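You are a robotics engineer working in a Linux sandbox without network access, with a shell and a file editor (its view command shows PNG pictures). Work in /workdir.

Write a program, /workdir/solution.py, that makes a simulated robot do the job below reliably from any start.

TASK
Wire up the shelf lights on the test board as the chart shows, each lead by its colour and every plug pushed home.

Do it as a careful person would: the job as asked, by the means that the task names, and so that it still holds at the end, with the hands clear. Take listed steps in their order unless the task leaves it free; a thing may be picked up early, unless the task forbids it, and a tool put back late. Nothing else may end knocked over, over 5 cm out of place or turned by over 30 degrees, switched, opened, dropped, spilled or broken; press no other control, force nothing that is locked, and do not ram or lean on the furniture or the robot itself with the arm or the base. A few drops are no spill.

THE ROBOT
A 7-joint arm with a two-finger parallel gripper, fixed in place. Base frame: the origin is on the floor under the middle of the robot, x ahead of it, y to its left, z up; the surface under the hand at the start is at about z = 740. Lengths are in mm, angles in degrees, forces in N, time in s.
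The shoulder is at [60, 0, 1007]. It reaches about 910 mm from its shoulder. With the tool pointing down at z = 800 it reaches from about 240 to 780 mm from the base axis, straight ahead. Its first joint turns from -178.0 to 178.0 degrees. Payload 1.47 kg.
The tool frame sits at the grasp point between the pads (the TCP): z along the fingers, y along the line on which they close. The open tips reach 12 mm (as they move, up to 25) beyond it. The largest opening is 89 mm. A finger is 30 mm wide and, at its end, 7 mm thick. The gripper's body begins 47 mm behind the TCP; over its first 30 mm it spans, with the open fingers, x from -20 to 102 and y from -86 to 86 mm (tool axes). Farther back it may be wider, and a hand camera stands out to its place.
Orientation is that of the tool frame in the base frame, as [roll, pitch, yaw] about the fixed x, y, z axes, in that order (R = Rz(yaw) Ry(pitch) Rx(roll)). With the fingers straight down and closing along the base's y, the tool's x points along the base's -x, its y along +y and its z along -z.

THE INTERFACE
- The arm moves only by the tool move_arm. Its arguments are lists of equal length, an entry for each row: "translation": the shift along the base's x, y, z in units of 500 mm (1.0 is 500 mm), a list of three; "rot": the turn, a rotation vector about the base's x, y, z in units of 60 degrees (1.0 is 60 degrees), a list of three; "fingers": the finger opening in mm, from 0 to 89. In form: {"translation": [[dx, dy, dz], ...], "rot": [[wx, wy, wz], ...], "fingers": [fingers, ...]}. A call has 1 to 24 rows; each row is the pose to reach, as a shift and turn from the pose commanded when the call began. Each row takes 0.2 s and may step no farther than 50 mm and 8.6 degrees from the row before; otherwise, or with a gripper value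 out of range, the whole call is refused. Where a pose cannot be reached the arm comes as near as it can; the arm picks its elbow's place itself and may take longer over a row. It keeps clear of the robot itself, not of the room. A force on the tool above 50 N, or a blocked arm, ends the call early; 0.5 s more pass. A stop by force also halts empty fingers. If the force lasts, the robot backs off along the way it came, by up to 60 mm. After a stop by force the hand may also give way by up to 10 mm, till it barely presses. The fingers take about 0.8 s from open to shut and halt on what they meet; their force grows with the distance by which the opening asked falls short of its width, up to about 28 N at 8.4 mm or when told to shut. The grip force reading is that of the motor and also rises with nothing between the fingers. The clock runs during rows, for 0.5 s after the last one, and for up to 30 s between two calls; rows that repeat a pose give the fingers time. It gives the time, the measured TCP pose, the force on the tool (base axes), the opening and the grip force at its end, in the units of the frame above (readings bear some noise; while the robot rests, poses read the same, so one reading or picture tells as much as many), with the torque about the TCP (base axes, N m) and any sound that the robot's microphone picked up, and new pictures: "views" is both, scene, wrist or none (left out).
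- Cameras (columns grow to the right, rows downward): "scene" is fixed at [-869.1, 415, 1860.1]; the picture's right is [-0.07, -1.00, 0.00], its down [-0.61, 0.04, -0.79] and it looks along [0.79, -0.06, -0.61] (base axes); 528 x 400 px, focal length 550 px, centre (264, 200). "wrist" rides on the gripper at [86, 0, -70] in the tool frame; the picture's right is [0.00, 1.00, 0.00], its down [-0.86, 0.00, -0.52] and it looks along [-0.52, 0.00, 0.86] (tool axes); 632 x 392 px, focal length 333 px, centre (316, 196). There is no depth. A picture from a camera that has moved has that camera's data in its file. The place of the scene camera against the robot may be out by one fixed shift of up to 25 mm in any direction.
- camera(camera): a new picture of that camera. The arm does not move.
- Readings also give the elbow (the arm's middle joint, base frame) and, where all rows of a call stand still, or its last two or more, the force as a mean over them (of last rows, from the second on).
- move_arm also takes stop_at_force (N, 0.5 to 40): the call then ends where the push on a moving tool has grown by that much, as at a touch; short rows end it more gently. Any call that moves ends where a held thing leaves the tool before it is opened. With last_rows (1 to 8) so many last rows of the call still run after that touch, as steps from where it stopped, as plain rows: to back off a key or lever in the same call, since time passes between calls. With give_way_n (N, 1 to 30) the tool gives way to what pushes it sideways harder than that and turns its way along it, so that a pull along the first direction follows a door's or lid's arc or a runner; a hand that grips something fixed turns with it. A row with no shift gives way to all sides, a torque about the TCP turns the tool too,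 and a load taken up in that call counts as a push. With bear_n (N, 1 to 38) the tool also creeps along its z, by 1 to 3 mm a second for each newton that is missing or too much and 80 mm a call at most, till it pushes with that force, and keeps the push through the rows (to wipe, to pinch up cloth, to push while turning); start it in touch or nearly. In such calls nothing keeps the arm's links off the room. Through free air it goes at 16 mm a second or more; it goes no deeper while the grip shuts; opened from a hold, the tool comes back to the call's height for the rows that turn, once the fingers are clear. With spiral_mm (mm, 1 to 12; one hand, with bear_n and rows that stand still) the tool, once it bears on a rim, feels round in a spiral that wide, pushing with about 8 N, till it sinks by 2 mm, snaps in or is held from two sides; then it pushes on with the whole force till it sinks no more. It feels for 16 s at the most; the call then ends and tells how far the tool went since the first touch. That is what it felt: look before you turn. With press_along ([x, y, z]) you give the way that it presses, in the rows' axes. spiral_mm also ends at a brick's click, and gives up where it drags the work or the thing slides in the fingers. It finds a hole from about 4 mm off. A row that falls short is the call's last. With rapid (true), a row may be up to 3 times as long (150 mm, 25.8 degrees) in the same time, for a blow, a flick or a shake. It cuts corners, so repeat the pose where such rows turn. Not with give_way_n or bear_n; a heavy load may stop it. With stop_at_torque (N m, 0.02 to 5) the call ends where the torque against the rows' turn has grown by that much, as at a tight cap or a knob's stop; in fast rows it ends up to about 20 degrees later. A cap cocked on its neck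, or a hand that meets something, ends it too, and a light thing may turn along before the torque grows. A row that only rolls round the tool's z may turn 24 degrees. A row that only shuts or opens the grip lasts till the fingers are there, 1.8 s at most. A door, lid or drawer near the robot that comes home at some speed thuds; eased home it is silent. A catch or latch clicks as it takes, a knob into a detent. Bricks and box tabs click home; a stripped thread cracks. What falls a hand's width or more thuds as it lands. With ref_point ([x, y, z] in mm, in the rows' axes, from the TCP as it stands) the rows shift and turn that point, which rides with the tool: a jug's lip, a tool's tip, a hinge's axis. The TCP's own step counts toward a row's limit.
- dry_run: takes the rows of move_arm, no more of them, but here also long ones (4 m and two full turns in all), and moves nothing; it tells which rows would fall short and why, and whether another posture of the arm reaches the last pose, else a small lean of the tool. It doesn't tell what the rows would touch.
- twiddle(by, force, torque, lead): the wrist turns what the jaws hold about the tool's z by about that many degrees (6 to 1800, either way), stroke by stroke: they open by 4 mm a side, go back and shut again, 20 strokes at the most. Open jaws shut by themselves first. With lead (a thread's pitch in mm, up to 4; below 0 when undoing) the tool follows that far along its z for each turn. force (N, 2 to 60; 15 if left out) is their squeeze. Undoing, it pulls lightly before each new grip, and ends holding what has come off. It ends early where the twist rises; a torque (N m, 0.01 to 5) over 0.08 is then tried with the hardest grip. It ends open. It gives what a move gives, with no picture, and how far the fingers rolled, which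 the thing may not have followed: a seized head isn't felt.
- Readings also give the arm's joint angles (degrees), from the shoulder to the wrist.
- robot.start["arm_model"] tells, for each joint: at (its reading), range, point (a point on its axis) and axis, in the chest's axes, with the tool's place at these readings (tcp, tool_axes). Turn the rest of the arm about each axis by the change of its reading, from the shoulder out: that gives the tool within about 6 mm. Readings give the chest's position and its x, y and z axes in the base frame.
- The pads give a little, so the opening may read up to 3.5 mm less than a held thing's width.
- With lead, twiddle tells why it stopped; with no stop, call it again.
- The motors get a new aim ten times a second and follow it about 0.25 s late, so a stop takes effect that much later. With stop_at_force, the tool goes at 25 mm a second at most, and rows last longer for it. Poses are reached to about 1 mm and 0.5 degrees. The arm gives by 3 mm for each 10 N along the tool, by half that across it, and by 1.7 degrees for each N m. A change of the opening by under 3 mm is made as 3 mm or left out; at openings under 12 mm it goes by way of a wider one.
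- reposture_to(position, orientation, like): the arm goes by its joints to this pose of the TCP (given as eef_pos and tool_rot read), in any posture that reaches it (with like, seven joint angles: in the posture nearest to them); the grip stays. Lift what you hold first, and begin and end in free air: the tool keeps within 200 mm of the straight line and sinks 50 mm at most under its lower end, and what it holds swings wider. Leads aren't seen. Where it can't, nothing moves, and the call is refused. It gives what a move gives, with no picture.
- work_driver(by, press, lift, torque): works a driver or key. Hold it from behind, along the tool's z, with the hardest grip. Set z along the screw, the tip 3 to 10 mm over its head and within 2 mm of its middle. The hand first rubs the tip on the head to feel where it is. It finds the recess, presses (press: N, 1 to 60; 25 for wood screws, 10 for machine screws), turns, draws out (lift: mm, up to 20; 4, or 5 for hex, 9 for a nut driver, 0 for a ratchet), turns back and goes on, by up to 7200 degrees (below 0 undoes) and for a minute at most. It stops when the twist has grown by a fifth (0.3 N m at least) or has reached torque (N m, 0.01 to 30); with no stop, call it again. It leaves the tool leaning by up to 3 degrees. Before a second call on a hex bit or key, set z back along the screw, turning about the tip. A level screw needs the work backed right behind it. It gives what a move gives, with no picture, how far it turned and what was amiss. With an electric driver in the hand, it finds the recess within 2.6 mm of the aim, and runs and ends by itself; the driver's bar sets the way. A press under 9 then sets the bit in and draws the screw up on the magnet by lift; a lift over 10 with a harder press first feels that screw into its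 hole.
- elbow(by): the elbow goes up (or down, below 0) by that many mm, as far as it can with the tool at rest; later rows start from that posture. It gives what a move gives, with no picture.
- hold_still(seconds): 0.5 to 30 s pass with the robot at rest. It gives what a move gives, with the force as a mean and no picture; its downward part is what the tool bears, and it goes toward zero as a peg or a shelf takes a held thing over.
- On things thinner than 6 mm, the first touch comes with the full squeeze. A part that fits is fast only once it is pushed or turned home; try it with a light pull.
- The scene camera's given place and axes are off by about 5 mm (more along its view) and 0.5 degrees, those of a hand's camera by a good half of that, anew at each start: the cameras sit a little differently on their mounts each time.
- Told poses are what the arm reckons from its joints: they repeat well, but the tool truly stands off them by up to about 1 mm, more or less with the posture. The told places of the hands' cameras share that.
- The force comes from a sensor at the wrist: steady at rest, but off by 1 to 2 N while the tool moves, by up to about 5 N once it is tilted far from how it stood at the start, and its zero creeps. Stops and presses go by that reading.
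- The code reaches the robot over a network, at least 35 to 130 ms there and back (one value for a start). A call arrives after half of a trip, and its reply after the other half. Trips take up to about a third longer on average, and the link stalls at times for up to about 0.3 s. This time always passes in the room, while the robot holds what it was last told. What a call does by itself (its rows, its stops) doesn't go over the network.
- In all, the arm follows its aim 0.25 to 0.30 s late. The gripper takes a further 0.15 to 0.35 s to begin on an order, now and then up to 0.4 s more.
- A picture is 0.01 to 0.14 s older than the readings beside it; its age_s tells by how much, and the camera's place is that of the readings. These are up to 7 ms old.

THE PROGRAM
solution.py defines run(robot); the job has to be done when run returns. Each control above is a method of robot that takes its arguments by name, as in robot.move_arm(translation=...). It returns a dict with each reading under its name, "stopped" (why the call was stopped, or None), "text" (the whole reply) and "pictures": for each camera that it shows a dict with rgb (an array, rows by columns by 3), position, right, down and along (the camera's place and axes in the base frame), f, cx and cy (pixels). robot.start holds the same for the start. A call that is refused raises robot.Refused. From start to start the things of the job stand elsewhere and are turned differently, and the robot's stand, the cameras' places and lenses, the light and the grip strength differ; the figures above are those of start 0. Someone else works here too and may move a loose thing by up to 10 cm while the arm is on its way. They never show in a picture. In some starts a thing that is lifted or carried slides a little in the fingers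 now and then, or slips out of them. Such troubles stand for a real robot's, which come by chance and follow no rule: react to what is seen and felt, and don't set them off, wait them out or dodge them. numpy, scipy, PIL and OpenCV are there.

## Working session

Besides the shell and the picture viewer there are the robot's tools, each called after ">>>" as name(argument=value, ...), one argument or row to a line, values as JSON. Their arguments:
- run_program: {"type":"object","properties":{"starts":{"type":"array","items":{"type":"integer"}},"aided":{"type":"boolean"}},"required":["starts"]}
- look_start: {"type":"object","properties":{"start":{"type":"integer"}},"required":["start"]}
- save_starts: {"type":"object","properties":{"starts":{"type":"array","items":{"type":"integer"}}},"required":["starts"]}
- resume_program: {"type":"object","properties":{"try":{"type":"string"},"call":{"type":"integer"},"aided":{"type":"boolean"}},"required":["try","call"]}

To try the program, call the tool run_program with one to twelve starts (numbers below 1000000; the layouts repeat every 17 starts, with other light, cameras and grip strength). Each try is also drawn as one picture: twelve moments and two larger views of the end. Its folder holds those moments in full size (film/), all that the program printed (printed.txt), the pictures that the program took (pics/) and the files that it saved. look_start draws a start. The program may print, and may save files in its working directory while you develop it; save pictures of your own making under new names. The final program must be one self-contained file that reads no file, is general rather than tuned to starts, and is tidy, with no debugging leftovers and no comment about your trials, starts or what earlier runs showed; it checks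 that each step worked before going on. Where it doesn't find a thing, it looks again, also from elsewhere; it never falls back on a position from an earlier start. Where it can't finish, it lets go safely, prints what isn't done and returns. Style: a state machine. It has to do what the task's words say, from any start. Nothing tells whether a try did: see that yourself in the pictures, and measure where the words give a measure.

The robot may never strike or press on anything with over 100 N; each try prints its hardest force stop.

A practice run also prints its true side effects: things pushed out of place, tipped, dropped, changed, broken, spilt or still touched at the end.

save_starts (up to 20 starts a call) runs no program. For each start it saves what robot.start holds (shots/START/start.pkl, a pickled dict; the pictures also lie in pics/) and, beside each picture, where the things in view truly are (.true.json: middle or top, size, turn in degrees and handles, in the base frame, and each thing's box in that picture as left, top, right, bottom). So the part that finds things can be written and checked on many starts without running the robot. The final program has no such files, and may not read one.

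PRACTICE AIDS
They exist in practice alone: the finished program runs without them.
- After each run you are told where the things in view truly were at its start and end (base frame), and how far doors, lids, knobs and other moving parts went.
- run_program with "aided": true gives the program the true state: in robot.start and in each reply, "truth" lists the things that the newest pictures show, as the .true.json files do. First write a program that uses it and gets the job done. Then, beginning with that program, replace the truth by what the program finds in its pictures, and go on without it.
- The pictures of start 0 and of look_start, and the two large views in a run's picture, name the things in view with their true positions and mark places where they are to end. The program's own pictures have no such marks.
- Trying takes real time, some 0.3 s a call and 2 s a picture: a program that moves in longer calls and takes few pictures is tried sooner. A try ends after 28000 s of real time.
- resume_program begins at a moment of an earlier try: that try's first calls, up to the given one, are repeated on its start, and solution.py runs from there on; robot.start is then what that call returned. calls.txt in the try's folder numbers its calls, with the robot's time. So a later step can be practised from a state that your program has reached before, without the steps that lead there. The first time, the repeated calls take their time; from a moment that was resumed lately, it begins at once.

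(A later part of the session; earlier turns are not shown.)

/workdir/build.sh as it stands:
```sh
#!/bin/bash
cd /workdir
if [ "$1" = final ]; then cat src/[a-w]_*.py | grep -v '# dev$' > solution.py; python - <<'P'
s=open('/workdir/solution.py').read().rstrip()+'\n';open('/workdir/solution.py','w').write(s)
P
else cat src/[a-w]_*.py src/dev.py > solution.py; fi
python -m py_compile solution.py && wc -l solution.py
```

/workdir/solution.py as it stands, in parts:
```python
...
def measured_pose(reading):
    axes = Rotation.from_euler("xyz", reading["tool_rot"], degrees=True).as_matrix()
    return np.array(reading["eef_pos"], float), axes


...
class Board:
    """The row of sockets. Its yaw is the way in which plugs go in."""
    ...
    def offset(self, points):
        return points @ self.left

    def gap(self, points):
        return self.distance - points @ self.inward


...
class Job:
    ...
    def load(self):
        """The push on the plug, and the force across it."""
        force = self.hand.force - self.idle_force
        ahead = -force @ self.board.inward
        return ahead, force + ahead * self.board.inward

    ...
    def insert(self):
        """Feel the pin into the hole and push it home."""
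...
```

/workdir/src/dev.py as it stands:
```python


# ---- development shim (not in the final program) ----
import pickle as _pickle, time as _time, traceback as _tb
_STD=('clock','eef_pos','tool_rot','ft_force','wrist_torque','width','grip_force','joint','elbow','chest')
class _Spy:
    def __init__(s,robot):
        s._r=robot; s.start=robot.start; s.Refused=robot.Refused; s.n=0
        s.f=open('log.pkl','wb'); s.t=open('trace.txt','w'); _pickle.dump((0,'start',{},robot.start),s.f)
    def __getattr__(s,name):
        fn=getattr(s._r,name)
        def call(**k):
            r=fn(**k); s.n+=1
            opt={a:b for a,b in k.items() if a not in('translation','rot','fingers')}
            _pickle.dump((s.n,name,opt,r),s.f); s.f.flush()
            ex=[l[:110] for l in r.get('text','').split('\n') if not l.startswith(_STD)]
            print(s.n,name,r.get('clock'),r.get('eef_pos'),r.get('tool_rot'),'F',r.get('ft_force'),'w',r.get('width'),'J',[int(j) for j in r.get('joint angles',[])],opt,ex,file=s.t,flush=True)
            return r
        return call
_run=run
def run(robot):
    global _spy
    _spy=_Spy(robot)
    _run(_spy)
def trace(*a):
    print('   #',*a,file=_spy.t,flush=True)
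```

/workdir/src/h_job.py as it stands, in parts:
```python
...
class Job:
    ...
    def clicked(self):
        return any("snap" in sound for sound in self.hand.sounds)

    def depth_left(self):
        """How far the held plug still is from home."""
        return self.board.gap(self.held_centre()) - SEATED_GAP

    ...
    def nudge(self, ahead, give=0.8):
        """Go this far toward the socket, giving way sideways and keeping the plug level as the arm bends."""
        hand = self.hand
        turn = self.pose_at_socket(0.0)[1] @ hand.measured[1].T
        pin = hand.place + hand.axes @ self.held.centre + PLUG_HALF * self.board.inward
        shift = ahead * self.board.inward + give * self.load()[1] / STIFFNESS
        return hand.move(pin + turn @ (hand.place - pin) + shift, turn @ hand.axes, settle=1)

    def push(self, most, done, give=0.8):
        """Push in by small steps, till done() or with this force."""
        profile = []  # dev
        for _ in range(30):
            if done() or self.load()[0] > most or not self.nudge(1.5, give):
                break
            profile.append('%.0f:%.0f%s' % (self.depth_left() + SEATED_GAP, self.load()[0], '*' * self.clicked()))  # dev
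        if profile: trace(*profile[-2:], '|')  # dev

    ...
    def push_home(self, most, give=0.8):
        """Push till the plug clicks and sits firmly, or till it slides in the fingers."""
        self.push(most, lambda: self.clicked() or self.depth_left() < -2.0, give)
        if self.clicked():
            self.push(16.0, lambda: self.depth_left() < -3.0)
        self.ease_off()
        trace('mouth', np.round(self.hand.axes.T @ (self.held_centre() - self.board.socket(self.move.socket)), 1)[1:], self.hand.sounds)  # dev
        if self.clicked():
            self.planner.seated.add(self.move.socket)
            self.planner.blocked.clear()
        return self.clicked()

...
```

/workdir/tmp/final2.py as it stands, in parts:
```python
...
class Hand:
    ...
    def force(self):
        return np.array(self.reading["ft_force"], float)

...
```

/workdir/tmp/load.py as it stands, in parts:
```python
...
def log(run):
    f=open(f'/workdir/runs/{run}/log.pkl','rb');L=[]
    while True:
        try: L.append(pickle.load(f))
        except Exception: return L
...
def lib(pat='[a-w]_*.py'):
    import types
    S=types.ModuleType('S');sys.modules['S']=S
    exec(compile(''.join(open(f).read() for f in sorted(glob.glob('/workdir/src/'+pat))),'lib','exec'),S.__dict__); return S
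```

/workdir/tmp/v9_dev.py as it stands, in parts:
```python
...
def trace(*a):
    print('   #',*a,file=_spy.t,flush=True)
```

View /workdir/tmp/a.png

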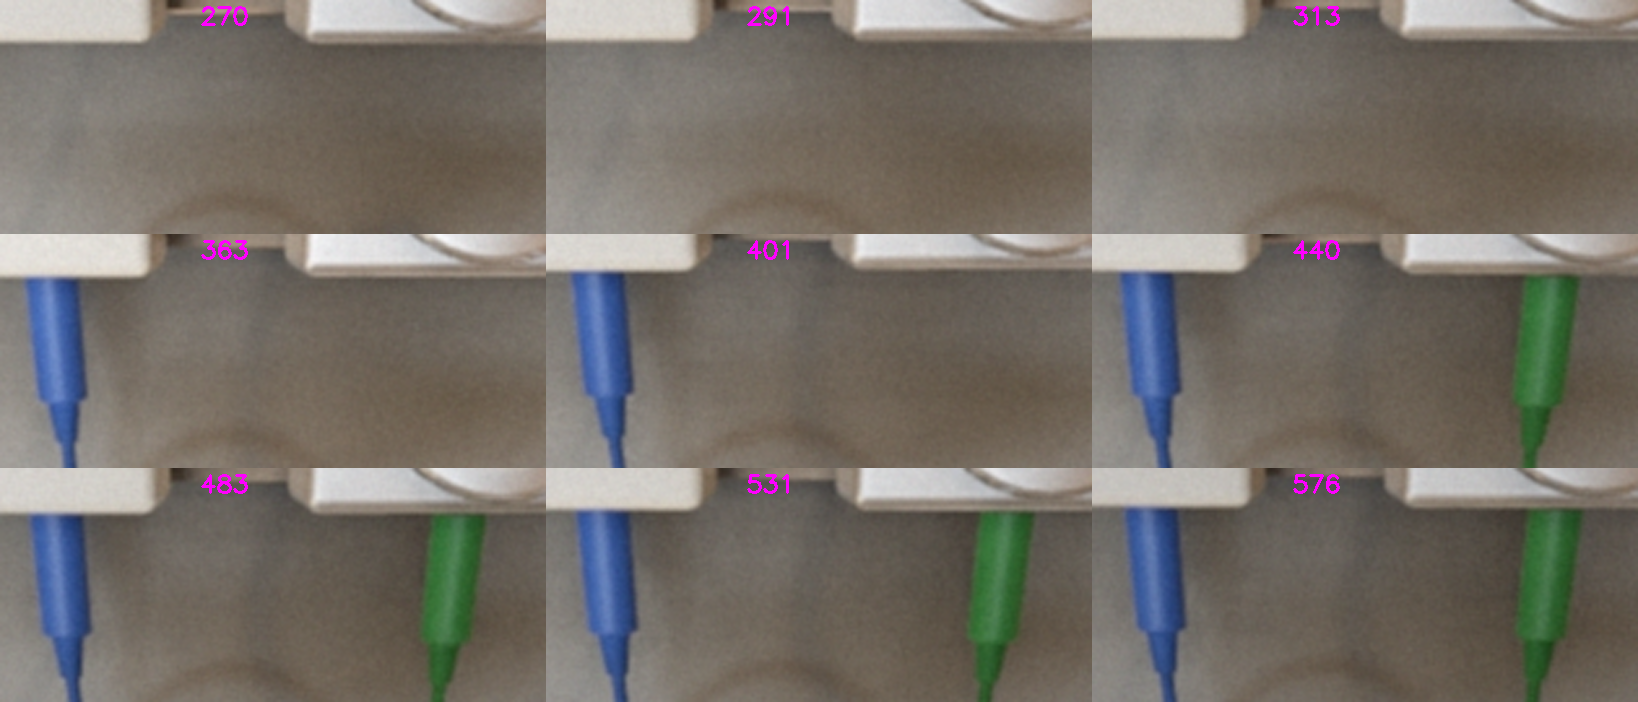

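```bash
cd /workdir && sed -n 588,700p solution.py; ls runs/015_start51; cat > tmp/snap.py <<'E'
import sys;sys.path.insert(0,'/workdir/tmp')
from load import *
S=lib()
for run in sys.argv[1:]:
    b,m=pickle.load(open(f'/workdir/runs/{run}/board.pkl','rb'));B=S.Board(**b)
    L=[(n,o,r) for n,name,o,r in log(run) if 'eef_pos' in r]
    for i,(n,o,r) in enumerate(L):
        if any(l.startswith('heard') and 'snap' in l for l in r['text'].split('\n')):
            seq=[]
            for j in range(i-3,i+14):
                q=L[j][2];p,a=S.measured_pose(q)
                seq.append(f"{'*' if j==i else ''}{B.gap(p+a@np.array([0,0,19.])):.1f}/{-np.array(q['ft_force'])@B.inward:.0f}")
                if j>i and q['width']>15: break
            print(run[9:],n,int(np.argmin(abs(B.offsets-B.offset(p)))),' '.join(seq))
E
python tmp/snap.py 015_start51 015_start52 015_start53 015_start54
```

```text
# Finding the plugs
# --------------------------------------------------------------------------

@dataclass
class Plug:
    """A plug as seen: its middle, and the way its pin points."""
    colour: str
    centre: np.ndarray
    yaw: float
    score: float = 0.0
    cord: np.ndarray = None     # points along its cord, from the tail on

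    @property
    def axis(self):
        return heading(self.yaw)

    @property
    def tail(self):
        return self.centre - PLUG_HALF * self.axis

    @property
    def pinch(self):
        return self.centre - PINCH_BACK * self.axis

    @property
    def outline(self):
        """Points along the plug and its cord."""
        return np.vstack([self.centre - steps(PLUG_HALF, 6.0)[:-1, None] * self.axis, self.cord])

    def cord_yaw(self, link):
        """The way of its cord at this link, toward the plug."""
        return angle_of(self.cord[link - 2] - self.cord[link + 2])


def plug_scores(view, colour, centres, axes, seated=False):
    """How well the outline of a plug at each of these poses shows, up to 1."""
    sight = unit(centres - view.place)
    aside = unit(np.cross(sight, axes))
    slant = np.sum(sight * axes, axis=-1, keepdims=True)
    skew = abs(slant) / np.sqrt(1.0 - slant ** 2)
    shade = view.darkness if colour == "black" else view.colours[colour]

    def values(image, alongs, asides):
        spots = [centres + a * axes + b * aside for a in alongs for b in asides]
        return view.sample(image, np.stack(spots, axis=-2))

    def edge(inside, outside):
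        contrast = np.tanh(2.0 * (values(shade, *inside) - values(shade, *outside)))
        return (contrast * values(view.clear, *outside)).mean(axis=-1)

    def sides(alongs, inner, outer):
        return [edge((alongs, [way * inner]), (alongs, [way * outer])) for way in (-1.0, 1.0)]

    def end(along, asides, way):
        step = way * (1.4 + 0.8 * skew)
        return edge(([along - step], asides), ([along + step], asides))

    body = (-10.0, -5.0, 0.0) if seated else (-10.0, -5.0, 0.0, 5.0, 10.0)
    root = BODY_HALF + skew * np.where(slant < 0.0, -PIN_RADIUS, PLUG_RADIUS)
    flanks = sides(body, 4.6, 7.6)
    neck = np.mean(sides([-18.0 - 4.0 * skew - k for k in (0.0, 2.5, 5.0)], 1.0, 5.0), axis=0)
    ends = [end(-BODY_HALF - 3.3 * skew, (-5.0, 5.0), -1.0)]
    if not seated:
        ends += [end(root, (-1.0, 0.0, 1.0), 1.0), end(BODY_HALF + 4.0 * skew, (-4.5, 4.5), 1.0)]
    fill = values(view.colours[colour], body, (-4.0, -2.0, 2.0, 4.0)).mean(axis=-1)
    if colour != "black" or seated:
        return np.mean(flanks + ends + [neck], axis=0) * ramp(fill, 0.1, 0.5)

    # A shadow is as dark as a black body, so the bright pin has to show as well.
    pin = [root + k for k in (2.0, 3.5, 5.0)]
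    glint = np.min([values(shade, pin, [b]) for b in (-1.2, 0.0, 1.2)], axis=0)
    shine = np.min([np.tanh(2.0 * (values(shade, pin, [b]) - glint)).mean(axis=-1)
                    for b in (-4.2, 4.2)], axis=0)
    tint = values(view.tint, body, (-7.0, -3.0, 3.0, 7.0)).mean(axis=-1)
    outline = np.mean([np.max(flanks, axis=0), np.mean(flanks, axis=0), neck, shine] + ends, axis=0)
    return outline * ramp(np.min(ends, axis=0), -0.8, 0.8) * ramp(fill, 0.1, 0.4) * ramp(tint, 0.4, 0.15)


def best_poses(view, plug, turns, shifts, sides, count=1, seated=False):
    """The plugs that match best among these turns and shifts of a given one."""
    turn, shift, side = (a.ravel() for a in np.meshgrid(turns, shifts, sides))
    yaws = plug.yaw + turn
    centres = plug.centre + shift[:, None] * heading(yaws) + side[:, None] * heading(yaws + 90.0)
    scores = plug_scores(view, plug.colour, centres, heading(yaws), seated)
    return [Plug(plug.colour, centres[best], wrap(yaws[best]), float(scores[best]))
            for best in np.argsort(-scores)[:count]]


def find_plugs(view, colour, board, expected=()):
    """The plugs of this colour that lie on the table, the likeliest first.
    They are sought at the thickest blobs of that colour, and at the expected spots."""
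    offsets = np.arange(board.offsets[-1] - 180.0, board.offsets[0] + 180.0, 1.5)
    grid = board.point(*np.meshgrid(offsets, np.arange(0.0, board.depth - 5.0, 1.5)),
                       board.table + PLUG_RADIUS)
    thick = cv2.GaussianBlur(view.sample(view.colours[colour], grid), None, 2.7)
    peaks = strongest_peaks(thick, 16 if colour == "black" else 6, 8)
    blobs = [grid[int(row), int(column)] for column, row, value in peaks if value >= 0.45]
    plugs = []
    for spot in [*blobs, *expected]:
        seed = Plug(colour, spot, 0.0)
        for rough in best_poses(view, seed, steps(176.0, 8.0), steps(9.0, 1.5), steps(7.5, 1.5), 4):
            if rough.score > 0.25:
                plugs += best_poses(view, rough, steps(6.0, 1.5), steps(1.6, 0.4), steps(1.2, 0.4))
    return distinct([plug for plug in plugs if plug.score > PLUG_MATCH
                     and board.gap(plug.centre) < board.depth - 5.0])


def seated_plug(view, colour, board, index):
    """The best match for a plug of this colour in this socket."""
    plug = Plug(colour, board.socket(index) - (SEATED_GAP + 5.0) * board.inward, board.yaw)
    return best_poses(view, plug, steps(18.0, 3.0), steps(9.0, 0.5), steps(6.0, 0.75), seated=True)[0]


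board.pkl
calls.txt
film
film.png
log.pkl
pics
printed.txt
solution.py
trace.txt
51 85 0 24.6/16 24.1/17 23.9/18 *21.2/15 19.8/17 19.9/2 19.7/0
51 121 2 24.3/8 23.6/10 23.1/12 *20.3/9 18.9/10 19.0/13 18.9/15 18.9/19 19.0/1 18.6/0
51 161 3 25.5/9 25.3/10 23.9/9 *22.3/9 21.2/11 21.3/13 21.2/16 21.2/19 21.3/3 21.3/2 21.0/0
51 204 1 23.4/18 23.1/19 23.0/21 *19.4/17 19.5/1 19.4/0
51 290 4 24.0/14 23.9/18 23.6/19 *20.2/14 19.8/17 19.8/3 19.8/1 19.2/-0
51 329 6 24.7/16 24.6/19 24.0/20 *21.0/16 20.2/18 20.3/2 20.3/0
51 365 5 24.7/13 24.4/14 21.6/12 *20.9/12 19.9/14 20.0/16 19.9/19 20.0/-0 19.9/-0
51 407 7 24.0/16 22.1/15 21.7/17 *20.1/15 19.5/17 19.6/1 19.5/-0
51 448 9 23.1/18 22.5/22 22.3/23 *18.6/17 18.6/0 18.6/0
51 488 8 23.0/13 22.8/14 20.3/13 *19.3/13 18.6/14 18.6/16 18.6/20 18.5/2 18.5/0 18.5/-0
52 119 0 24.5/13 24.0/17 22.8/16 *21.4/16 20.1/15 19.8/20 19.8/-2 19.8/-0
52 156 2 24.8/13 24.7/13 24.6/15 *22.0/14 21.4/15 21.3/16 21.2/23 21.4/-3 21.2/0
52 215 3 26.4/17 26.2/18 25.5/20 *22.0/15 21.5/15 21.4/19 21.4/2 21.4/2 21.7/5 21.6/-2 22.6/0
52 260 1 24.5/20 24.0/23 22.2/22 *21.5/23 20.8/3 20.7/3 20.7/3 20.7/2 20.7/-2 22.0/-0
52 331 5 24.5/18 22.5/16 22.5/18 *20.7/17 20.7/1 20.6/0
52 366 7 25.7/11 25.5/12 23.6/11 *22.1/11 21.2/13 21.2/14 21.2/19 21.3/-3 21.3/-0
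52 405 8 24.7/14 24.6/15 24.0/16 *20.4/14 19.8/15 19.8/18 19.9/-0 19.7/-0
52 445 9 24.6/15 24.1/17 23.8/19 *20.9/15 20.2/15 19.8/19 19.9/0 19.7/-0
52 484 6 24.4/8 23.7/10 21.8/9 *20.3/9 19.7/11 19.6/14 19.6/16 19.6/18 19.6/1 19.7/0
52 591 4 23.8/17 23.6/19 23.2/22 *20.1/17 20.3/1 19.9/1
53 117 0 25.4/8 24.3/9 22.8/9 *21.2/8 21.0/11 21.0/14 21.0/20 21.1/-3 21.0/-0
53 154 2 24.9/9 24.6/11 24.1/12 *21.4/10 20.3/10 20.0/13 20.0/16 19.9/19 20.0/2 20.0/-1 19.6/-0
53 197 1 24.5/17 24.3/19 24.0/20 *19.9/16 19.4/18 19.4/1 19.3/0
53 232 3 24.8/13 24.4/15 24.2/16 *21.0/11 20.2/13 20.2/19 20.3/-2 20.2/0
53 314 4 24.3/10 24.2/10 21.5/9 *20.9/9 19.8/11 19.7/14 19.8/18 19.7/-0 19.4/-0
53 353 6 25.0/16 23.3/17 22.9/17 *21.1/17 21.0/0 20.8/0
53 390 5 24.5/14 23.5/16 23.5/18 *20.3/14 19.8/14 19.5/17 19.5/3 19.6/2 19.5/3 19.5/-1 19.4/0
53 430 7 23.1/11 21.7/10 21.2/9 *19.1/10 18.9/13 18.8/16 18.9/19 19.0/2 18.9/0
53 479 9 23.5/21 23.1/22 21.0/19 *18.9/19 18.9/-0 19.0/0
53 511 8 24.0/8 23.8/9 22.0/9 *20.4/10 19.5/10 19.2/12 19.2/16 19.2/20 19.3/-2 19.2/0
54 112 5 25.0/14 24.7/14 22.7/14 *20.6/14 20.6/14 20.6/19 20.6/0 20.5/-0
54 148 7 24.3/9 23.9/10 21.8/9 *19.9/9 19.5/11 19.8/14 19.7/17 19.7/-0 19.7/-0
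54 221 8 23.6/11 23.2/13 23.0/13 *19.2/10 19.2/11 19.2/17 19.1/1 19.0/-0
54 262 9 22.7/16 22.3/19 21.9/20 *18.7/15 18.0/16 17.9/20 17.9/0 17.8/-0
54 340 2 25.7/15 25.2/16 23.3/14 *21.7/14 21.3/17 21.3/1 21.0/-1
54 382 0 25.0/17 24.4/19 23.9/22 *21.2/16 21.2/4 21.2/1 21.1/-0
54 419 3 24.4/9 23.7/11 21.5/8 *20.5/9 19.7/10 19.6/15 19.7/17 19.6/-1 19.3/-0
54 460 1 22.5/14 21.0/14 20.7/14 *18.8/14 18.4/16 18.4/2 18.4/2 18.4/3 18.3/-1 19.9/-0
54 510 6 24.7/13 24.1/17 23.7/18 *20.1/14 19.6/15 19.6/19 19.7/1 19.6/-0
54 547 4 22.9/10 22.1/10 20.2/10 *19.4/10 18.7/13 18.7/14 18.7/18 18.8/1 18.7/-0
```

```bash
cd /workdir && ./build.sh final && cmp solution.py tmp/final2.py && echo in-sync && python - <<'E'
p='/workdir/src/h_job.py'
s=open(p).read()
old='''        """Push in by small steps, till done() or with this force."""
        for _ in range(30):
            if done() or self.load()[0] > most or not self.nudge(1.5, give):
                break
'''
new='''        """Push in by small steps, till done() or with this force. Returns the hardest push."""
        hardest = 0.0
        for _ in range(30):
            hardest = max(hardest, self.load()[0])
            if done() or self.load()[0] > most or not self.nudge(1.5, give):
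                break
        return hardest
'''
assert s.count(old)==1
s=s.replace(old,new)
old='''        self.push(most, lambda: self.clicked() or self.depth_left() < -2.0, give)
        if self.clicked():
            self.push(16.0, lambda: self.depth_left() < -3.0)
'''
new='''        sliding = self.push(most, lambda: self.clicked() or self.depth_left() < -2.0, give)
        if self.clicked():
            # The click comes just short of the end, where the plug stops sliding and the force rises.
            self.push(np.clip(sliding + 4.0, 16.0, most), lambda: self.depth_left() < -3.0)
'''
assert s.count(old)==1
s=s.replace(old,new)
open(p,'w').write(s)
E
./build.sh final && cp solution.py tmp/final3.py && diff tmp/final2.py tmp/final3.py; awk 'length>110' solution.py | wc -l
```

```text
1835 solution.py
in-sync
1835 solution.py
0Traceback (most recent call last):
  File "<stdin>", line 16, in <module>
AssertionError
```

>>> run_program(
  starts=[102,103,104,105,106,107,108,109,110,111,112,113],
)

```text
start 102: the program ran to its end; ended at 986 s after 550 calls; force stops 0; side effects: none; picture: runs/022_start102/film.png
truly, at the start (base frame, mm): red lead middle [304.0, 298.0, 742.0]; red plug middle [374.0, 388.0, 746.0], turned -54.0 degrees; red plug middle [412.0, 336.0, 746.0], turned -54.0 degrees; yellow lead middle [163.0, 288.0, 739.0]; yellow plug middle [172.0, 401.0, 746.0], turned -21.0 degrees; yellow plug middle [231.0, 379.0, 746.0], turned -21.0 degrees; blue lead middle [471.0, 164.0, 742.0]; blue plug middle [548.0, 248.0, 746.0], turned -59.0 degrees; blue plug middle [581.0, 193.0, 746.0], turned -59.0 degrees; green lead middle [651.0, -1.0, 742.0]; green plug middle [703.0, 100.0, 746.0], turned -44.0 degrees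; green plug middle [749.0, 56.0, 746.0], turned -44.0 degrees; black lead middle [357.0, 200.0, 742.0]; black plug middle [425.0, 292.0, 746.0], turned -53.0 degrees; black plug middle [464.0, 241.0, 746.0], turned -53.0 degrees
truly, at the end (base frame, mm): red lead middle [290.0, 421.0, 761.0]; red plug middle [291.0, 559.0, 784.0], turned -44.0 degrees; red plug middle [429.0, 422.0, 784.0], turned -45.0 degrees; yellow lead middle [342.0, 361.0, 762.0]; yellow plug middle [365.0, 485.0, 784.0], turned -45.0 degrees; yellow plug middle [464.0, 386.0, 784.0], turned -45.0 degrees; blue lead middle [494.0, 215.0, 761.0]; blue plug middle [499.0, 351.0, 784.0], turned -45.0 degrees; green lead middle [541.0, 162.0, 762.0]; green plug middle [565.0, 285.0, 784.0], turned -45.0 degrees; short divider middle [143.0, 656.0, 767.0], turned 45.0 degrees; short divider middle [113.0, 686.0, 767.0], turned 45.0 degrees; slotted block middle [113.0, 686.0, 749.0], turned -45.0 degrees; wiring chart middle [661.0, 574.0, 873.0], turned -38.0 degrees; short divider middle [83.0, 716.0, 767.0], turned 45.0 degrees; compartment lid middle [-14.0, 580.0, 752.0], turned -39.0 degrees
Setback with the green lead: the plug slipped out of the fingers.
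Setback with the black lead: the plug sits badly in the fingers.
10 of 10 plugs are home.

start 103: the program ran to its end; ended at 1024 s after 523 calls; force stops 0; side effects: none; picture: runs/022_start103/film.png
truly, at the start (base frame, mm): red lead middle [368.0, 277.0, 744.0]; red plug middle [374.0, 391.0, 746.0], turned -23.0 degrees; red plug middle [433.0, 369.0, 746.0], turned -20.0 degrees; yellow lead middle [299.0, 420.0, 742.0]; yellow plug middle [363.0, 514.0, 746.0], turned -51.0 degrees; yellow plug middle [404.0, 465.0, 746.0], turned -51.0 degrees; blue lead middle [520.0, 66.0, 743.0]; blue plug middle [581.0, 162.0, 746.0], turned -49.0 degrees; blue plug middle [623.0, 114.0, 746.0], turned -48.0 degrees; green lead middle [624.0, 98.0, 742.0]; green plug middle [715.0, 167.0, 746.0], turned -69.0 degrees; green plug middle [738.0, 107.0, 746.0], turned -69.0 degrees; black lead middle [415.0, 265.0, 742.0]; black plug middle [492.0, 349.0, 746.0], turned -59.0 degrees; black plug middle [525.0, 295.0, 746.0], turned -59.0 degrees
truly, at the end (base frame, mm): red lead middle [368.0, 418.0, 765.0]; red plug middle [499.0, 422.0, 784.0], turned 136.0 degrees; red plug middle [362.0, 559.0, 784.0], turned -45.0 degrees; yellow lead middle [424.0, 373.0, 765.0]; yellow plug middle [534.0, 386.0, 784.0], turned -45.0 degrees; yellow plug middle [436.0, 485.0, 785.0], turned -45.0 degrees; blue lead middle [567.0, 232.0, 778.0]; blue plug middle [701.0, 220.0, 784.0], turned -45.0 degrees; blue plug middle [570.0, 351.0, 784.0], turned -45.0 degrees; green lead middle [612.0, 162.0, 760.0]; green plug middle [636.0, 285.0, 784.0], turned -45.0 degrees; green plug middle [736.0, 185.0, 784.0], turned -45.0 degrees; black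 lead middle [756.0, 36.0, 770.0]; black plug middle [771.0, 149.0, 784.0], turned -45.0 degrees; black plug middle [832.0, 89.0, 784.0], turned 134.0 degrees; wiring chart middle [818.0, 474.0, 873.0], turned -47.0 degrees
10 of 10 plugs are home.

start 104: the program ran to its end; ended at 1030 s after 524 calls; force stops 0; side effects: none; picture: runs/022_start104/film.png
truly, at the start (base frame, mm): red lead middle [355.0, 267.0, 743.0]; red plug middle [378.0, 383.0, 746.0], turned -26.0 degrees; red plug middle [431.0, 347.0, 746.0], turned -24.0 degrees; yellow lead middle [275.0, 439.0, 742.0]; yellow plug middle [341.0, 533.0, 746.0], turned -51.0 degrees; yellow plug middle [381.0, 483.0, 746.0], turned -51.0 degrees; blue lead middle [560.0, 79.0, 744.0]; blue plug middle [582.0, 190.0, 746.0], turned -26.0 degrees; blue plug middle [638.0, 163.0, 746.0], turned -32.0 degrees; green lead middle [622.0, 71.0, 742.0]; green plug middle [699.0, 156.0, 746.0], turned -58.0 degrees; green plug middle [732.0, 101.0, 746.0], turned -58.0 degrees; black lead middle [451.0, 255.0, 744.0]; black plug middle [535.0, 333.0, 746.0], turned -63.0 degrees; black plug middle [564.0, 276.0, 746.0], turned -64.0 degrees; compartment lid middle [21.0, 615.0, 752.0], turned -39.0 degrees
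truly, at the end (base frame, mm): red lead middle [326.0, 457.0, 759.0]; red plug middle [326.0, 595.0, 784.0], turned -45.0 degrees; red plug middle [463.0, 456.0, 784.0], turned -45.0 degrees; yellow lead middle [377.0, 396.0, 762.0]; yellow plug middle [400.0, 520.0, 784.0], turned -45.0 degrees; yellow plug middle [499.0, 422.0, 784.0], turned -45.0 degrees; blue lead middle [537.0, 248.0, 766.0]; blue plug middle [535.0, 386.0, 784.0], turned -45.0 degrees; green lead middle [576.0, 197.0, 762.0]; short divider middle [178.0, 692.0, 767.0], turned 45.0 degrees; slotted block middle [148.0, 721.0, 749.0], turned -45.0 degrees; wiring chart middle [684.0, 600.0, 873.0], turned -49.0 degrees; compartment lid middle [21.0, 615.0, 752.0], turned -39.0 degrees
10 of 10 plugs are home.

start 105: the program ran to its end; ended at 1043 s after 584 calls; force stops 0; side effects: none; picture: runs/022_start105/film.png
truly, at the start (base frame, mm): red lead middle [330.0, 253.0, 744.0]; red plug middle [329.0, 367.0, 746.0], turned -15.0 degrees; red plug middle [391.0, 350.0, 747.0], turned -15.0 degrees; yellow lead middle [185.0, 441.0, 742.0]; yellow plug middle [285.0, 496.0, 746.0], turned -78.0 degrees; yellow plug middle [299.0, 433.0, 746.0], turned -78.0 degrees; blue lead middle [495.0, 21.0, 742.0]; blue plug middle [519.0, 132.0, 746.0], turned -28.0 degrees; blue plug middle [575.0, 102.0, 746.0], turned -28.0 degrees; green lead middle [602.0, -70.0, 742.0]; green plug middle [621.0, 42.0, 746.0], turned -26.0 degrees; green plug middle [679.0, 14.0, 746.0], turned -26.0 degrees; black lead middle [337.0, 252.0, 744.0]; black plug middle [434.0, 312.0, 746.0], turned -76.0 degrees; black plug middle [451.0, 252.0, 746.0], turned -75.0 degrees
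truly, at the end (base frame, mm): red lead middle [333.0, 395.0, 777.0]; red plug middle [326.0, 524.0, 784.0], turned 136.0 degrees; red plug middle [464.0, 386.0, 783.0], turned 134.0 degrees; yellow lead middle [377.0, 325.0, 762.0]; yellow plug middle [400.0, 450.0, 784.0], turned -45.0 degrees; yellow plug middle [499.0, 351.0, 784.0], turned -45.0 degrees; blue lead middle [529.0, 179.0, 763.0]; blue plug middle [535.0, 315.0, 784.0], turned -45.0 degrees; blue plug middle [666.0, 185.0, 784.0], turned -45.0 degrees; green lead middle [576.0, 126.0, 761.0]; green plug middle [601.0, 250.0, 784.0], turned -45.0 degrees; green plug middle [701.0, 149.0, 784.0], turned -45.0 degrees; black lead middle [699.0, 17.0, 762.0]; black plug middle [796.0, 54.0, 784.0], turned -45.0 degrees; black plug middle [736.0, 114.0, 784.0], turned -45.0 degrees; short divider middle [178.0, 621.0, 767.0], turned 45.0 degrees
Setback with the blue lead: the fingers could not take hold.
Setback with the blue lead: the plug has to be drawn clear by its cord.
10 of 10 plugs are home.

start 106: the program ran to its end; ended at 965 s after 521 calls; force stops 0; side effects: none; picture: runs/022_start106/film.png
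truly, at the start (base frame, mm): red lead middle [349.0, -51.0, 742.0]; red plug middle [462.0, -35.0, 746.0], turned -98.0 degrees; red plug middle [453.0, -98.0, 746.0], turned -98.0 degrees; yellow lead middle [265.0, 31.0, 739.0]; yellow plug middle [369.0, 79.0, 746.0], turned -82.0 degrees; yellow plug middle [378.0, 17.0, 746.0], turned -82.0 degrees; blue lead middle [334.0, -391.0, 742.0]; blue plug middle [447.0, -373.0, 746.0], turned -97.0 degrees; blue plug middle [439.0, -437.0, 746.0], turned -97.0 degrees; green lead middle [392.0, -574.0, 742.0]; green plug middle [481.0, -502.0, 746.0], turned -67.0 degrees; green plug middle [506.0, -561.0, 746.0], turned -67.0 degrees; black lead middle [364.0, -256.0, 742.0]; black plug middle [465.0, -201.0, 746.0], turned -78.0 degrees; black plug middle [478.0, -263.0, 746.0], turned -78.0 degrees
truly, at the end (base frame, mm): red lead middle [453.0, -7.0, 761.0]; red plug middle [551.0, 90.0, 784.0], turned -90.0 degrees; red plug middle [551.0, -105.0, 784.0], turned -90.0 degrees; yellow lead middle [447.0, -84.0, 760.0]; yellow plug middle [550.0, -15.0, 784.0], turned -89.0 degrees; yellow plug middle [551.0, -155.0, 784.0], turned -90.0 degrees; blue lead middle [451.0, -298.0, 761.0]; blue plug middle [551.0, -205.0, 784.0], turned -90.0 degrees; green lead middle [447.0, -368.0, 762.0]; short divider middle [515.0, 263.0, 767.0], turned 0.0 degrees; short divider middle [515.0, 305.0, 767.0], turned 0.0 degrees; slotted block middle [515.0, 305.0, 749.0], turned -90.0 degrees; wiring chart middle [803.0, -149.0, 873.0], turned -86.0 degrees; short divider middle [515.0, 347.0, 767.0], turned 0.0 degrees; compartment lid middle [350.0, 320.0, 752.0], turned -84.0 degrees
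10 of 10 plugs are home.

start 107: the program ran to its end; ended at 1018 s after 553 calls; force stops 0; side effects: none; picture: runs/022_start107/film.png
truly, at the start (base frame, mm): red lead middle [408.0, 31.0, 744.0]; red plug middle [523.0, 35.0, 746.0], turned -102.0 degrees; red plug middle [505.0, -26.0, 746.0], turned -105.0 degrees; yellow lead middle [393.0, 92.0, 742.0]; yellow plug middle [479.0, 168.0, 746.0], turned -65.0 degrees; yellow plug middle [506.0, 110.0, 746.0], turned -67.0 degrees; blue lead middle [365.0, -339.0, 742.0]; blue plug middle [466.0, -303.0, 746.0], turned -97.0 degrees; blue plug middle [459.0, -366.0, 746.0], turned -97.0 degrees; green lead middle [260.0, -404.0, 738.0]; green plug middle [364.0, -358.0, 747.0], turned -83.0 degrees; green plug middle [372.0, -421.0, 746.0], turned -83.0 degrees; black lead middle [379.0, -217.0, 742.0]; black plug middle [476.0, -156.0, 746.0], turned -74.0 degrees; black plug middle [494.0, -218.0, 746.0], turned -74.0 degrees; wiring chart middle [809.0, -102.0, 873.0], turned -86.0 degrees
truly, at the end (base frame, mm): red lead middle [454.0, 44.0, 760.0]; red plug middle [551.0, 140.0, 784.0], turned -90.0 degrees; red plug middle [551.0, -55.0, 784.0], turned -90.0 degrees; yellow lead middle [447.0, -36.0, 761.0]; yellow plug middle [551.0, 35.0, 784.0], turned -90.0 degrees; yellow plug middle [551.0, -105.0, 784.0], turned -90.0 degrees; blue lead middle [460.0, -260.0, 759.0]; blue plug middle [551.0, -155.0, 784.0], turned -90.0 degrees; blue plug middle [551.0, -340.0, 784.0], turned -90.0 degrees; green lead middle [448.0, -320.0, 760.0]; green plug middle [551.0, -248.0, 784.0], turned -90.0 degrees; green plug middle [551.0, -390.0, 784.0], turned -90.0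 degrees; black lead middle [446.0, -477.0, 760.0]; black plug middle [551.0, -440.0, 784.0], turned -90.0 degrees; black plug middle [551.0, -525.0, 784.0], turned -90.0 degrees; short divider middle [515.0, 313.0, 767.0], turned 0.0 degrees
10 of 10 plugs are home.

start 108: the program ran to its end; ended at 925 s after 519 calls; force stops 0; side effects: none; picture: runs/022_start108/film.png
truly, at the start (base frame, mm): red lead middle [342.0, 341.0, 742.0]; red plug middle [354.0, 454.0, 746.0], turned -24.0 degrees; red plug middle [414.0, 430.0, 746.0], turned -22.0 degrees; yellow lead middle [171.0, 449.0, 742.0]; yellow plug middle [227.0, 548.0, 746.0], turned -46.0 degrees; yellow plug middle [272.0, 502.0, 746.0], turned -46.0 degrees; blue lead middle [516.0, 118.0, 742.0]; blue plug middle [598.0, 198.0, 746.0], turned -62.0 degrees; blue plug middle [628.0, 142.0, 746.0], turned -62.0 degrees; green lead middle [516.0, -11.0, 737.0]; green plug middle [594.0, 72.0, 746.0], turned -59.0 degrees; green plug middle [626.0, 17.0, 746.0], turned -59.0 degrees; black lead middle [338.0, 284.0, 743.0]; black plug middle [414.0, 369.0, 746.0], turned -57.0 degrees; black plug middle [448.0, 315.0, 746.0], turned -59.0 degrees
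truly, at the end (base frame, mm): red lead middle [326.0, 455.0, 761.0]; red plug middle [326.0, 595.0, 784.0], turned -45.0 degrees; red plug middle [464.0, 457.0, 784.0], turned -45.0 degrees; yellow lead middle [377.0, 397.0, 762.0]; yellow plug middle [400.0, 521.0, 784.0], turned -45.0 degrees; yellow plug middle [499.0, 422.0, 784.0], turned -45.0 degrees; blue lead middle [546.0, 282.0, 775.0]; blue plug middle [535.0, 386.0, 784.0], turned -45.0 degrees; blue plug middle [665.0, 255.0, 784.0], turned -45.0 degrees; green lead middle [578.0, 196.0, 760.0]; green plug middle [600.0, 321.0, 783.0], turned -46.0 degrees; green plug middle [701.0, 220.0, 784.0], turned -45.0 degrees; black lead middle [697.0, 78.0, 772.0]; black plug middle [796.0, 125.0, 784.0], turned 136.0 degrees; black plug middle [736.0, 185.0, 784.0], turned -45.0 degrees
Setback with the green lead: the pin did not find the hole.
Setback with the green lead: the held plug shows another colour.
10 of 10 plugs are home.

start 109: the program ran to its end; ended at 967 s after 533 calls; force stops 0; side effects: none; picture: runs/022_start109/film.png
truly, at the start (base frame, mm): red lead middle [382.0, -117.0, 742.0]; red plug middle [470.0, -45.0, 746.0], turned -67.0 degrees; red plug middle [495.0, -103.0, 746.0], turned -67.0 degrees; yellow lead middle [379.0, 104.0, 742.0]; yellow plug middle [493.0, 106.0, 746.0], turned -105.0 degrees; yellow plug middle [476.0, 44.0, 746.0], turned -105.0 degrees; blue lead middle [296.0, -441.0, 742.0]; blue plug middle [388.0, -374.0, 746.0], turned -70.0 degrees; blue plug middle [410.0, -433.0, 746.0], turned -70.0 degrees; green lead middle [396.0, -596.0, 742.0]; green plug middle [501.0, -550.0, 746.0], turned -82.0 degrees;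 green plug middle [509.0, -613.0, 746.0], turned -82.0 degrees; black lead middle [355.0, -223.0, 742.0]; black plug middle [465.0, -194.0, 746.0], turned -91.0 degrees; black plug middle [463.0, -258.0, 746.0], turned -91.0 degrees; wiring chart middle [815.0, -281.0, 873.0], turned -100.0 degrees
truly, at the end (base frame, mm): red lead middle [453.0, -58.0, 760.0]; red plug middle [551.0, 40.0, 784.0], turned -90.0 degrees; red plug middle [551.0, -155.0, 784.0], turned -90.0 degrees; yellow lead middle [463.0, -136.0, 766.0]; yellow plug middle [551.0, -205.0, 784.0], turned -90.0 degrees; yellow plug middle [551.0, -65.0, 784.0], turned -90.0 degrees; blue lead middle [451.0, -346.0, 761.0]; blue plug middle [551.0, -255.0, 784.0], turned -90.0 degrees; blue plug middle [551.0, -440.0, 783.0], turned -90.0 degrees; green lead middle [447.0, -417.0, 762.0]; green plug middle [551.0, -490.0, 784.0], turned -90.0 degrees; black lead middle [445.0, -591.0, 760.0]; black plug middle [551.0, -540.0, 784.0], turned -90.0 degrees; black plug middle [550.0, -625.0, 784.0], turned -90.0 degrees; short divider middle [515.0, 213.0, 767.0], turned 0.0 degrees; slotted block middle [515.0, 255.0, 749.0], turned -90.0 degrees
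10 of 10 plugs are home.

start 110: the program ran to its end; ended at 1144 s after 625 calls; force stops 0; side effects: none; picture: runs/022_start110/film.png
truly, at the start (base frame, mm): red lead middle [400.0, 12.0, 742.0]; red plug middle [505.0, 56.0, 746.0], turned -84.0 degrees; red plug middle [512.0, -8.0, 746.0], turned -84.0 degrees; yellow lead middle [275.0, 43.0, 740.0]; yellow plug middle [359.0, 121.0, 746.0], turned -63.0 degrees; yellow plug middle [386.0, 65.0, 747.0], turned -62.0 degrees; blue lead middle [391.0, -357.0, 742.0]; blue plug middle [498.0, -319.0, 746.0], turned -87.0 degrees; blue plug middle [502.0, -383.0, 746.0], turned -87.0 degrees; green lead middle [397.0, -466.0, 742.0]; green plug middle [507.0, -495.0, 746.0], turned -121.0 degrees; green plug middle [474.0, -550.0, 746.0], turned -121.0 degrees; black lead middle [370.0, -256.0, 742.0]; black plug middle [460.0, -186.0, 746.0], turned -68.0 degrees; black plug middle [484.0, -245.0, 746.0], turned -68.0 degrees; short divider middle [515.0, 313.0, 767.0], turned 0.0 degrees
truly, at the end (base frame, mm): red lead middle [453.0, 42.0, 761.0]; red plug middle [551.0, 140.0, 784.0], turned -90.0 degrees; red plug middle [551.0, -55.0, 784.0], turned -90.0 degrees; yellow lead middle [448.0, -28.0, 761.0]; yellow plug middle [551.0, 35.0, 784.0], turned -90.0 degrees; yellow plug middle [551.0, -105.0, 785.0], turned -90.0 degrees; blue lead middle [457.0, -254.0, 768.0]; blue plug middle [551.0, -340.0, 784.0], turned 89.0 degrees; blue plug middle [551.0, -155.0, 784.0], turned -90.0 degrees; green lead middle [447.0, -317.0, 762.0]; green plug middle [551.0, -248.0, 784.0], turned -90.0 degrees; green plug middle [551.0, -390.0, 784.0], turned -90.0 degrees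; black lead middle [446.0, -486.0, 760.0]; black plug middle [551.0, -440.0, 784.0], turned -90.0 degrees; black plug middle [551.0, -525.0, 784.0], turned -90.0 degrees; short divider middle [515.0, 313.0, 767.0], turned 0.0 degrees
Setback with the yellow lead: the plug slipped out of the fingers.
Setback with the blue lead: the plug slipped out of the fingers.
Setback with the black lead: the plug sits badly in the fingers.
10 of 10 plugs are home.

start 111: the program ran to its end; ended at 1060 s after 557 calls; force stops 0; side effects: none; picture: runs/022_start111/film.png
truly, at the start (base frame, mm): red lead middle [306.0, 312.0, 742.0]; red plug middle [390.0, 396.0, 746.0], turned -72.0 degrees; red plug middle [410.0, 335.0, 746.0], turned -72.0 degrees; yellow lead middle [198.0, 294.0, 742.0]; yellow plug middle [222.0, 405.0, 746.0], turned -28.0 degrees; yellow plug middle [277.0, 375.0, 746.0], turned -28.0 degrees; blue lead middle [426.0, 73.0, 743.0]; blue plug middle [527.0, 129.0, 746.0], turned -71.0 degrees; blue plug middle [539.0, 65.0, 746.0], turned -78.0 degrees; green lead middle [613.0, 32.0, 742.0]; green plug middle [657.0, 137.0, 746.0], turned -39.0 degrees; green plug middle [707.0, 97.0, 746.0], turned -39.0 degrees; black lead middle [439.0, 157.0, 742.0]; black plug middle [464.0, 269.0, 746.0], turned -26.0 degrees; black plug middle [519.0, 238.0, 746.0], turned -30.0 degrees; short divider middle [178.0, 621.0, 767.0], turned 45.0 degrees
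truly, at the end (base frame, mm): red lead middle [331.0, 380.0, 761.0]; red plug middle [326.0, 524.0, 784.0], turned -45.0 degrees; red plug middle [464.0, 386.0, 784.0], turned -45.0 degrees; yellow lead middle [384.0, 323.0, 769.0]; yellow plug middle [499.0, 351.0, 784.0], turned 135.0 degrees; yellow plug middle [400.0, 450.0, 784.0], turned -45.0 degrees; blue lead middle [529.0, 181.0, 759.0]; blue plug middle [535.0, 315.0, 784.0], turned -45.0 degrees; blue plug middle [665.0, 185.0, 784.0], turned -45.0 degrees; green lead middle [585.0, 122.0, 768.0]; green plug middle [701.0, 149.0, 784.0], turned 135.0 degrees; green plug middle [600.0, 250.0, 784.0], turned -45.0 degrees; black lead middle [688.0, 13.0, 760.0]; black plug middle [736.0, 114.0, 784.0], turned -45.0 degrees; black plug middle [796.0, 54.0, 784.0], turned -45.0 degrees; short divider middle [178.0, 621.0, 767.0], turned 45.0 degrees
Setback with the black lead: a closer look did not show the plug as expected.
Setback with the black lead: the fingers could not take hold.
10 of 10 plugs are home.

start 112: the program ran to its end; ended at 1148 s after 589 calls; force stops 0; side effects: none; picture: runs/022_start112/film.png
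truly, at the start (base frame, mm): red lead middle [343.0, 267.0, 742.0]; red plug middle [367.0, 379.0, 746.0], turned -28.0 degrees; red plug middle [424.0, 348.0, 746.0], turned -28.0 degrees; yellow lead middle [193.0, 477.0, 742.0]; yellow plug middle [287.0, 543.0, 746.0], turned -71.0 degrees; yellow plug middle [307.0, 482.0, 746.0], turned -71.0 degrees; blue lead middle [374.0, 131.0, 737.0]; blue plug middle [438.0, 225.0, 747.0], turned -51.0 degrees; blue plug middle [478.0, 176.0, 746.0], turned -50.0 degrees; green lead middle [556.0, 30.0, 742.0]; green plug middle [652.0, 90.0, 746.0], turned -74.0 degrees; green plug middle [670.0, 29.0, 746.0], turned -74.0 degrees; black lead middle [415.0, 229.0, 744.0]; black plug middle [463.0, 321.0, 746.0], turned -54.0 degrees; black plug middle [501.0, 269.0, 746.0], turned -54.0 degrees; short divider middle [178.0, 692.0, 767.0], turned 45.0 degrees
truly, at the end (base frame, mm): red lead middle [333.0, 454.0, 765.0]; red plug middle [464.0, 457.0, 784.0], turned 135.0 degrees; red plug middle [326.0, 595.0, 784.0], turned -45.0 degrees; yellow lead middle [377.0, 395.0, 762.0]; yellow plug middle [400.0, 520.0, 784.0], turned -45.0 degrees; yellow plug middle [499.0, 422.0, 784.0], turned -45.0 degrees; blue lead middle [528.0, 252.0, 760.0]; blue plug middle [535.0, 386.0, 784.0], turned -45.0 degrees; blue plug middle [664.0, 254.0, 784.0], turned -45.0 degrees; green lead middle [576.0, 197.0, 760.0]; green plug middle [601.0, 320.0, 784.0], turned -45.0 degrees; green plug middle [701.0, 220.0, 783.0], turned -45.0 degrees; black lead middle [713.0, 79.0, 759.0]; black plug middle [736.0, 185.0, 784.0], turned -46.0 degrees; black plug middle [796.0, 125.0, 784.0], turned -45.0 degrees; short divider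 middle [178.0, 692.0, 767.0], turned 45.0 degrees
Setback with the yellow lead: the plug did not click, and it did not come away with the fingers.
Setback with the yellow lead: the plug was not home.
Heard something fall.
Setback with the black lead: the plug slipped out of the fingers.
10 of 10 plugs are home.

start 113: the program ran to its end; ended at 906 s after 500 calls; force stops 0; side effects: none; picture: runs/022_start113/film.png
truly, at the start (base frame, mm): red lead middle [229.0, 320.0, 743.0]; red plug middle [324.0, 384.0, 746.0], turned -69.0 degrees; red plug middle [343.0, 323.0, 746.0], turned -72.0 degrees; yellow lead middle [186.0, 391.0, 743.0]; yellow plug middle [168.0, 503.0, 746.0], turned -6.0 degrees; yellow plug middle [232.0, 497.0, 746.0], turned -8.0 degrees; blue lead middle [484.0, 44.0, 742.0]; blue plug middle [525.0, 151.0, 746.0], turned -37.0 degrees; blue plug middle [576.0, 112.0, 746.0], turned -37.0 degrees; green lead middle [604.0, 37.0, 742.0]; green plug middle [641.0, 145.0, 746.0], turned -36.0 degrees; green plug middle [693.0, 107.0, 746.0], turned -36.0 degrees; black lead middle [415.0, 178.0, 742.0]; black plug middle [411.0, 292.0, 746.0], turned -14.0 degrees; black plug middle [473.0, 276.0, 746.0], turned -14.0 degrees; short divider middle [143.0, 656.0, 767.0], turned 45.0 degrees
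truly, at the end (base frame, mm): red lead middle [296.0, 425.0, 776.0]; red plug middle [291.0, 559.0, 784.0], turned 136.0 degrees; red plug middle [429.0, 422.0, 784.0], turned 134.0 degrees; yellow lead middle [351.0, 358.0, 771.0]; yellow plug middle [463.0, 385.0, 784.0], turned 134.0 degrees; yellow plug middle [365.0, 485.0, 784.0], turned -45.0 degrees; blue lead middle [494.0, 215.0, 762.0]; blue plug middle [499.0, 351.0, 784.0], turned -45.0 degrees; blue plug middle [630.0, 220.0, 784.0], turned -45.0 degrees; green lead middle [541.0, 162.0, 761.0]; green plug middle [565.0, 285.0, 784.0], turned -45.0 degrees; green plug middle [665.0, 185.0, 784.0], turned -45.0 degrees; black lead middle [667.0, 48.0, 764.0]; black plug middle [761.0, 89.0, 784.0], turned -45.0 degrees; black plug middle [701.0, 149.0, 784.0], turned -45.0 degrees; wiring chart middle [720.0, 515.0, 873.0], turned -40.0 degrees
10 of 10 plugs are home.
```

```bash
cd /workdir && cmp solution.py tmp/final2.py && echo "solution is still final2"; grep -n "def push" src/*.py; grep -n -A32 "def push(self" src/h_job.py
```

```text
solution is still final2
src/h_job.py:539:    def push(self, most, done, give=0.8):
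src/h_job.py:553:    def push_home(self, most, give=0.8):
539:    def push(self, most, done, give=0.8):
540-        """Push in by small steps, till done() or with this force."""
541-        profile = []  # dev
542-        for _ in range(30):
543-            if done() or self.load()[0] > most or not self.nudge(1.5, give):
544-                break
545-            profile.append('%.0f:%.0f%s' % (self.depth_left() + SEATED_GAP, self.load()[0], '*' * self.clicked()))  # dev
546-        if profile: trace(*profile[-2:], '|')  # dev
547-
548-    def ease_off(self):
549-        for _ in range(5):
550-            if self.load()[0] > 2.0:
551-                self.nudge(-1.4 * self.load()[0] / STIFFNESS)
552-
553-    def push_home(self, most, give=0.8):
554-        """Push till the plug clicks and sits firmly, or till it slides in the fingers."""
555-        self.push(most, lambda: self.clicked() or self.depth_left() < -2.0, give)
556-        if self.clicked():
557-            self.push(16.0, lambda: self.depth_left() < -3.0)
558-        self.ease_off()
559-        trace('mouth', np.round(self.hand.axes.T @ (self.held_centre() - self.board.socket(self.move.socket)), 1)[1:], self.hand.sounds)  # dev
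560-        if self.clicked():
561-            self.planner.seated.add(self.move.socket)
562-            self.planner.blocked.clear()
563-        return self.clicked()
564-
565-    def insert(self):
566-        """Feel the pin into the hole and push it home."""
567-        def entered():
568-            return self.depth_left() < ENTERED_GAP - SEATED_GAP
569-
570-        hand = self.hand
571-        hand.aim(*self.pose_at_socket(PLUG_HALF + 2.5), step=15.0)
```

```bash
cd /workdir && python - <<'E'
p='/workdir/src/h_job.py'
s=open(p).read()
def sub(old,new):
    global s
    assert s.count(old)==1,old
    s=s.replace(old,new)
sub('''till done() or with this force."""
        profile = []  # dev
        for _ in range(30):
''','''till done() or with this force. Returns the hardest push."""
        profile = []  # dev
        hardest = 0.0
        for _ in range(30):
            hardest = max(hardest, self.load()[0])
''')
sub('''        if profile: trace(*profile[-2:], '|')  # dev
''','''        if profile: trace(*profile[-2:], '|')  # dev
        return hardest
''')
sub('''        self.push(most, lambda: self.clicked() or self.depth_left() < -2.0, give)
        if self.clicked():
            self.push(16.0, lambda: self.depth_left() < -3.0)
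''','''        sliding = self.push(most, lambda: self.clicked() or self.depth_left() < -2.0, give)
        if self.clicked():
            # The click comes just short of the end, where the plug stops sliding and the force rises.
            self.push(np.clip(sliding + 5.0, 18.0, most), lambda: self.depth_left() < -3.0)
''')
open(p,'w').write(s)
E
./build.sh final && cp solution.py tmp/final3.py; diff tmp/final2.py solution.py; echo "long lines: $(awk 'length>110' solution.py | wc -l)"; grep -n "trace\|# dev\|_pickle\|truth\|open(" solution.py
```

```text
1839 solution.py
1748c1748,1749
<         """Push in by small steps, till done() or with this force."""
---
>         """Push in by small steps, till done() or with this force. Returns the hardest push."""
>         hardest = 0.0
1749a1751
>             hardest = max(hardest, self.load()[0])
1751a1754
>         return hardest
1760c1763
<         self.push(most, lambda: self.clicked() or self.depth_left() < -2.0, give)
---
>         sliding = self.push(most, lambda: self.clicked() or self.depth_left() < -2.0, give)
1762c1765,1766
<             self.push(16.0, lambda: self.depth_left() < -3.0)
---
>             # The click comes just short of the end, where the plug stops sliding and the force rises.
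>             self.push(np.clip(sliding + 5.0, 18.0, most), lambda: self.depth_left() < -3.0)
long lines: 0
```

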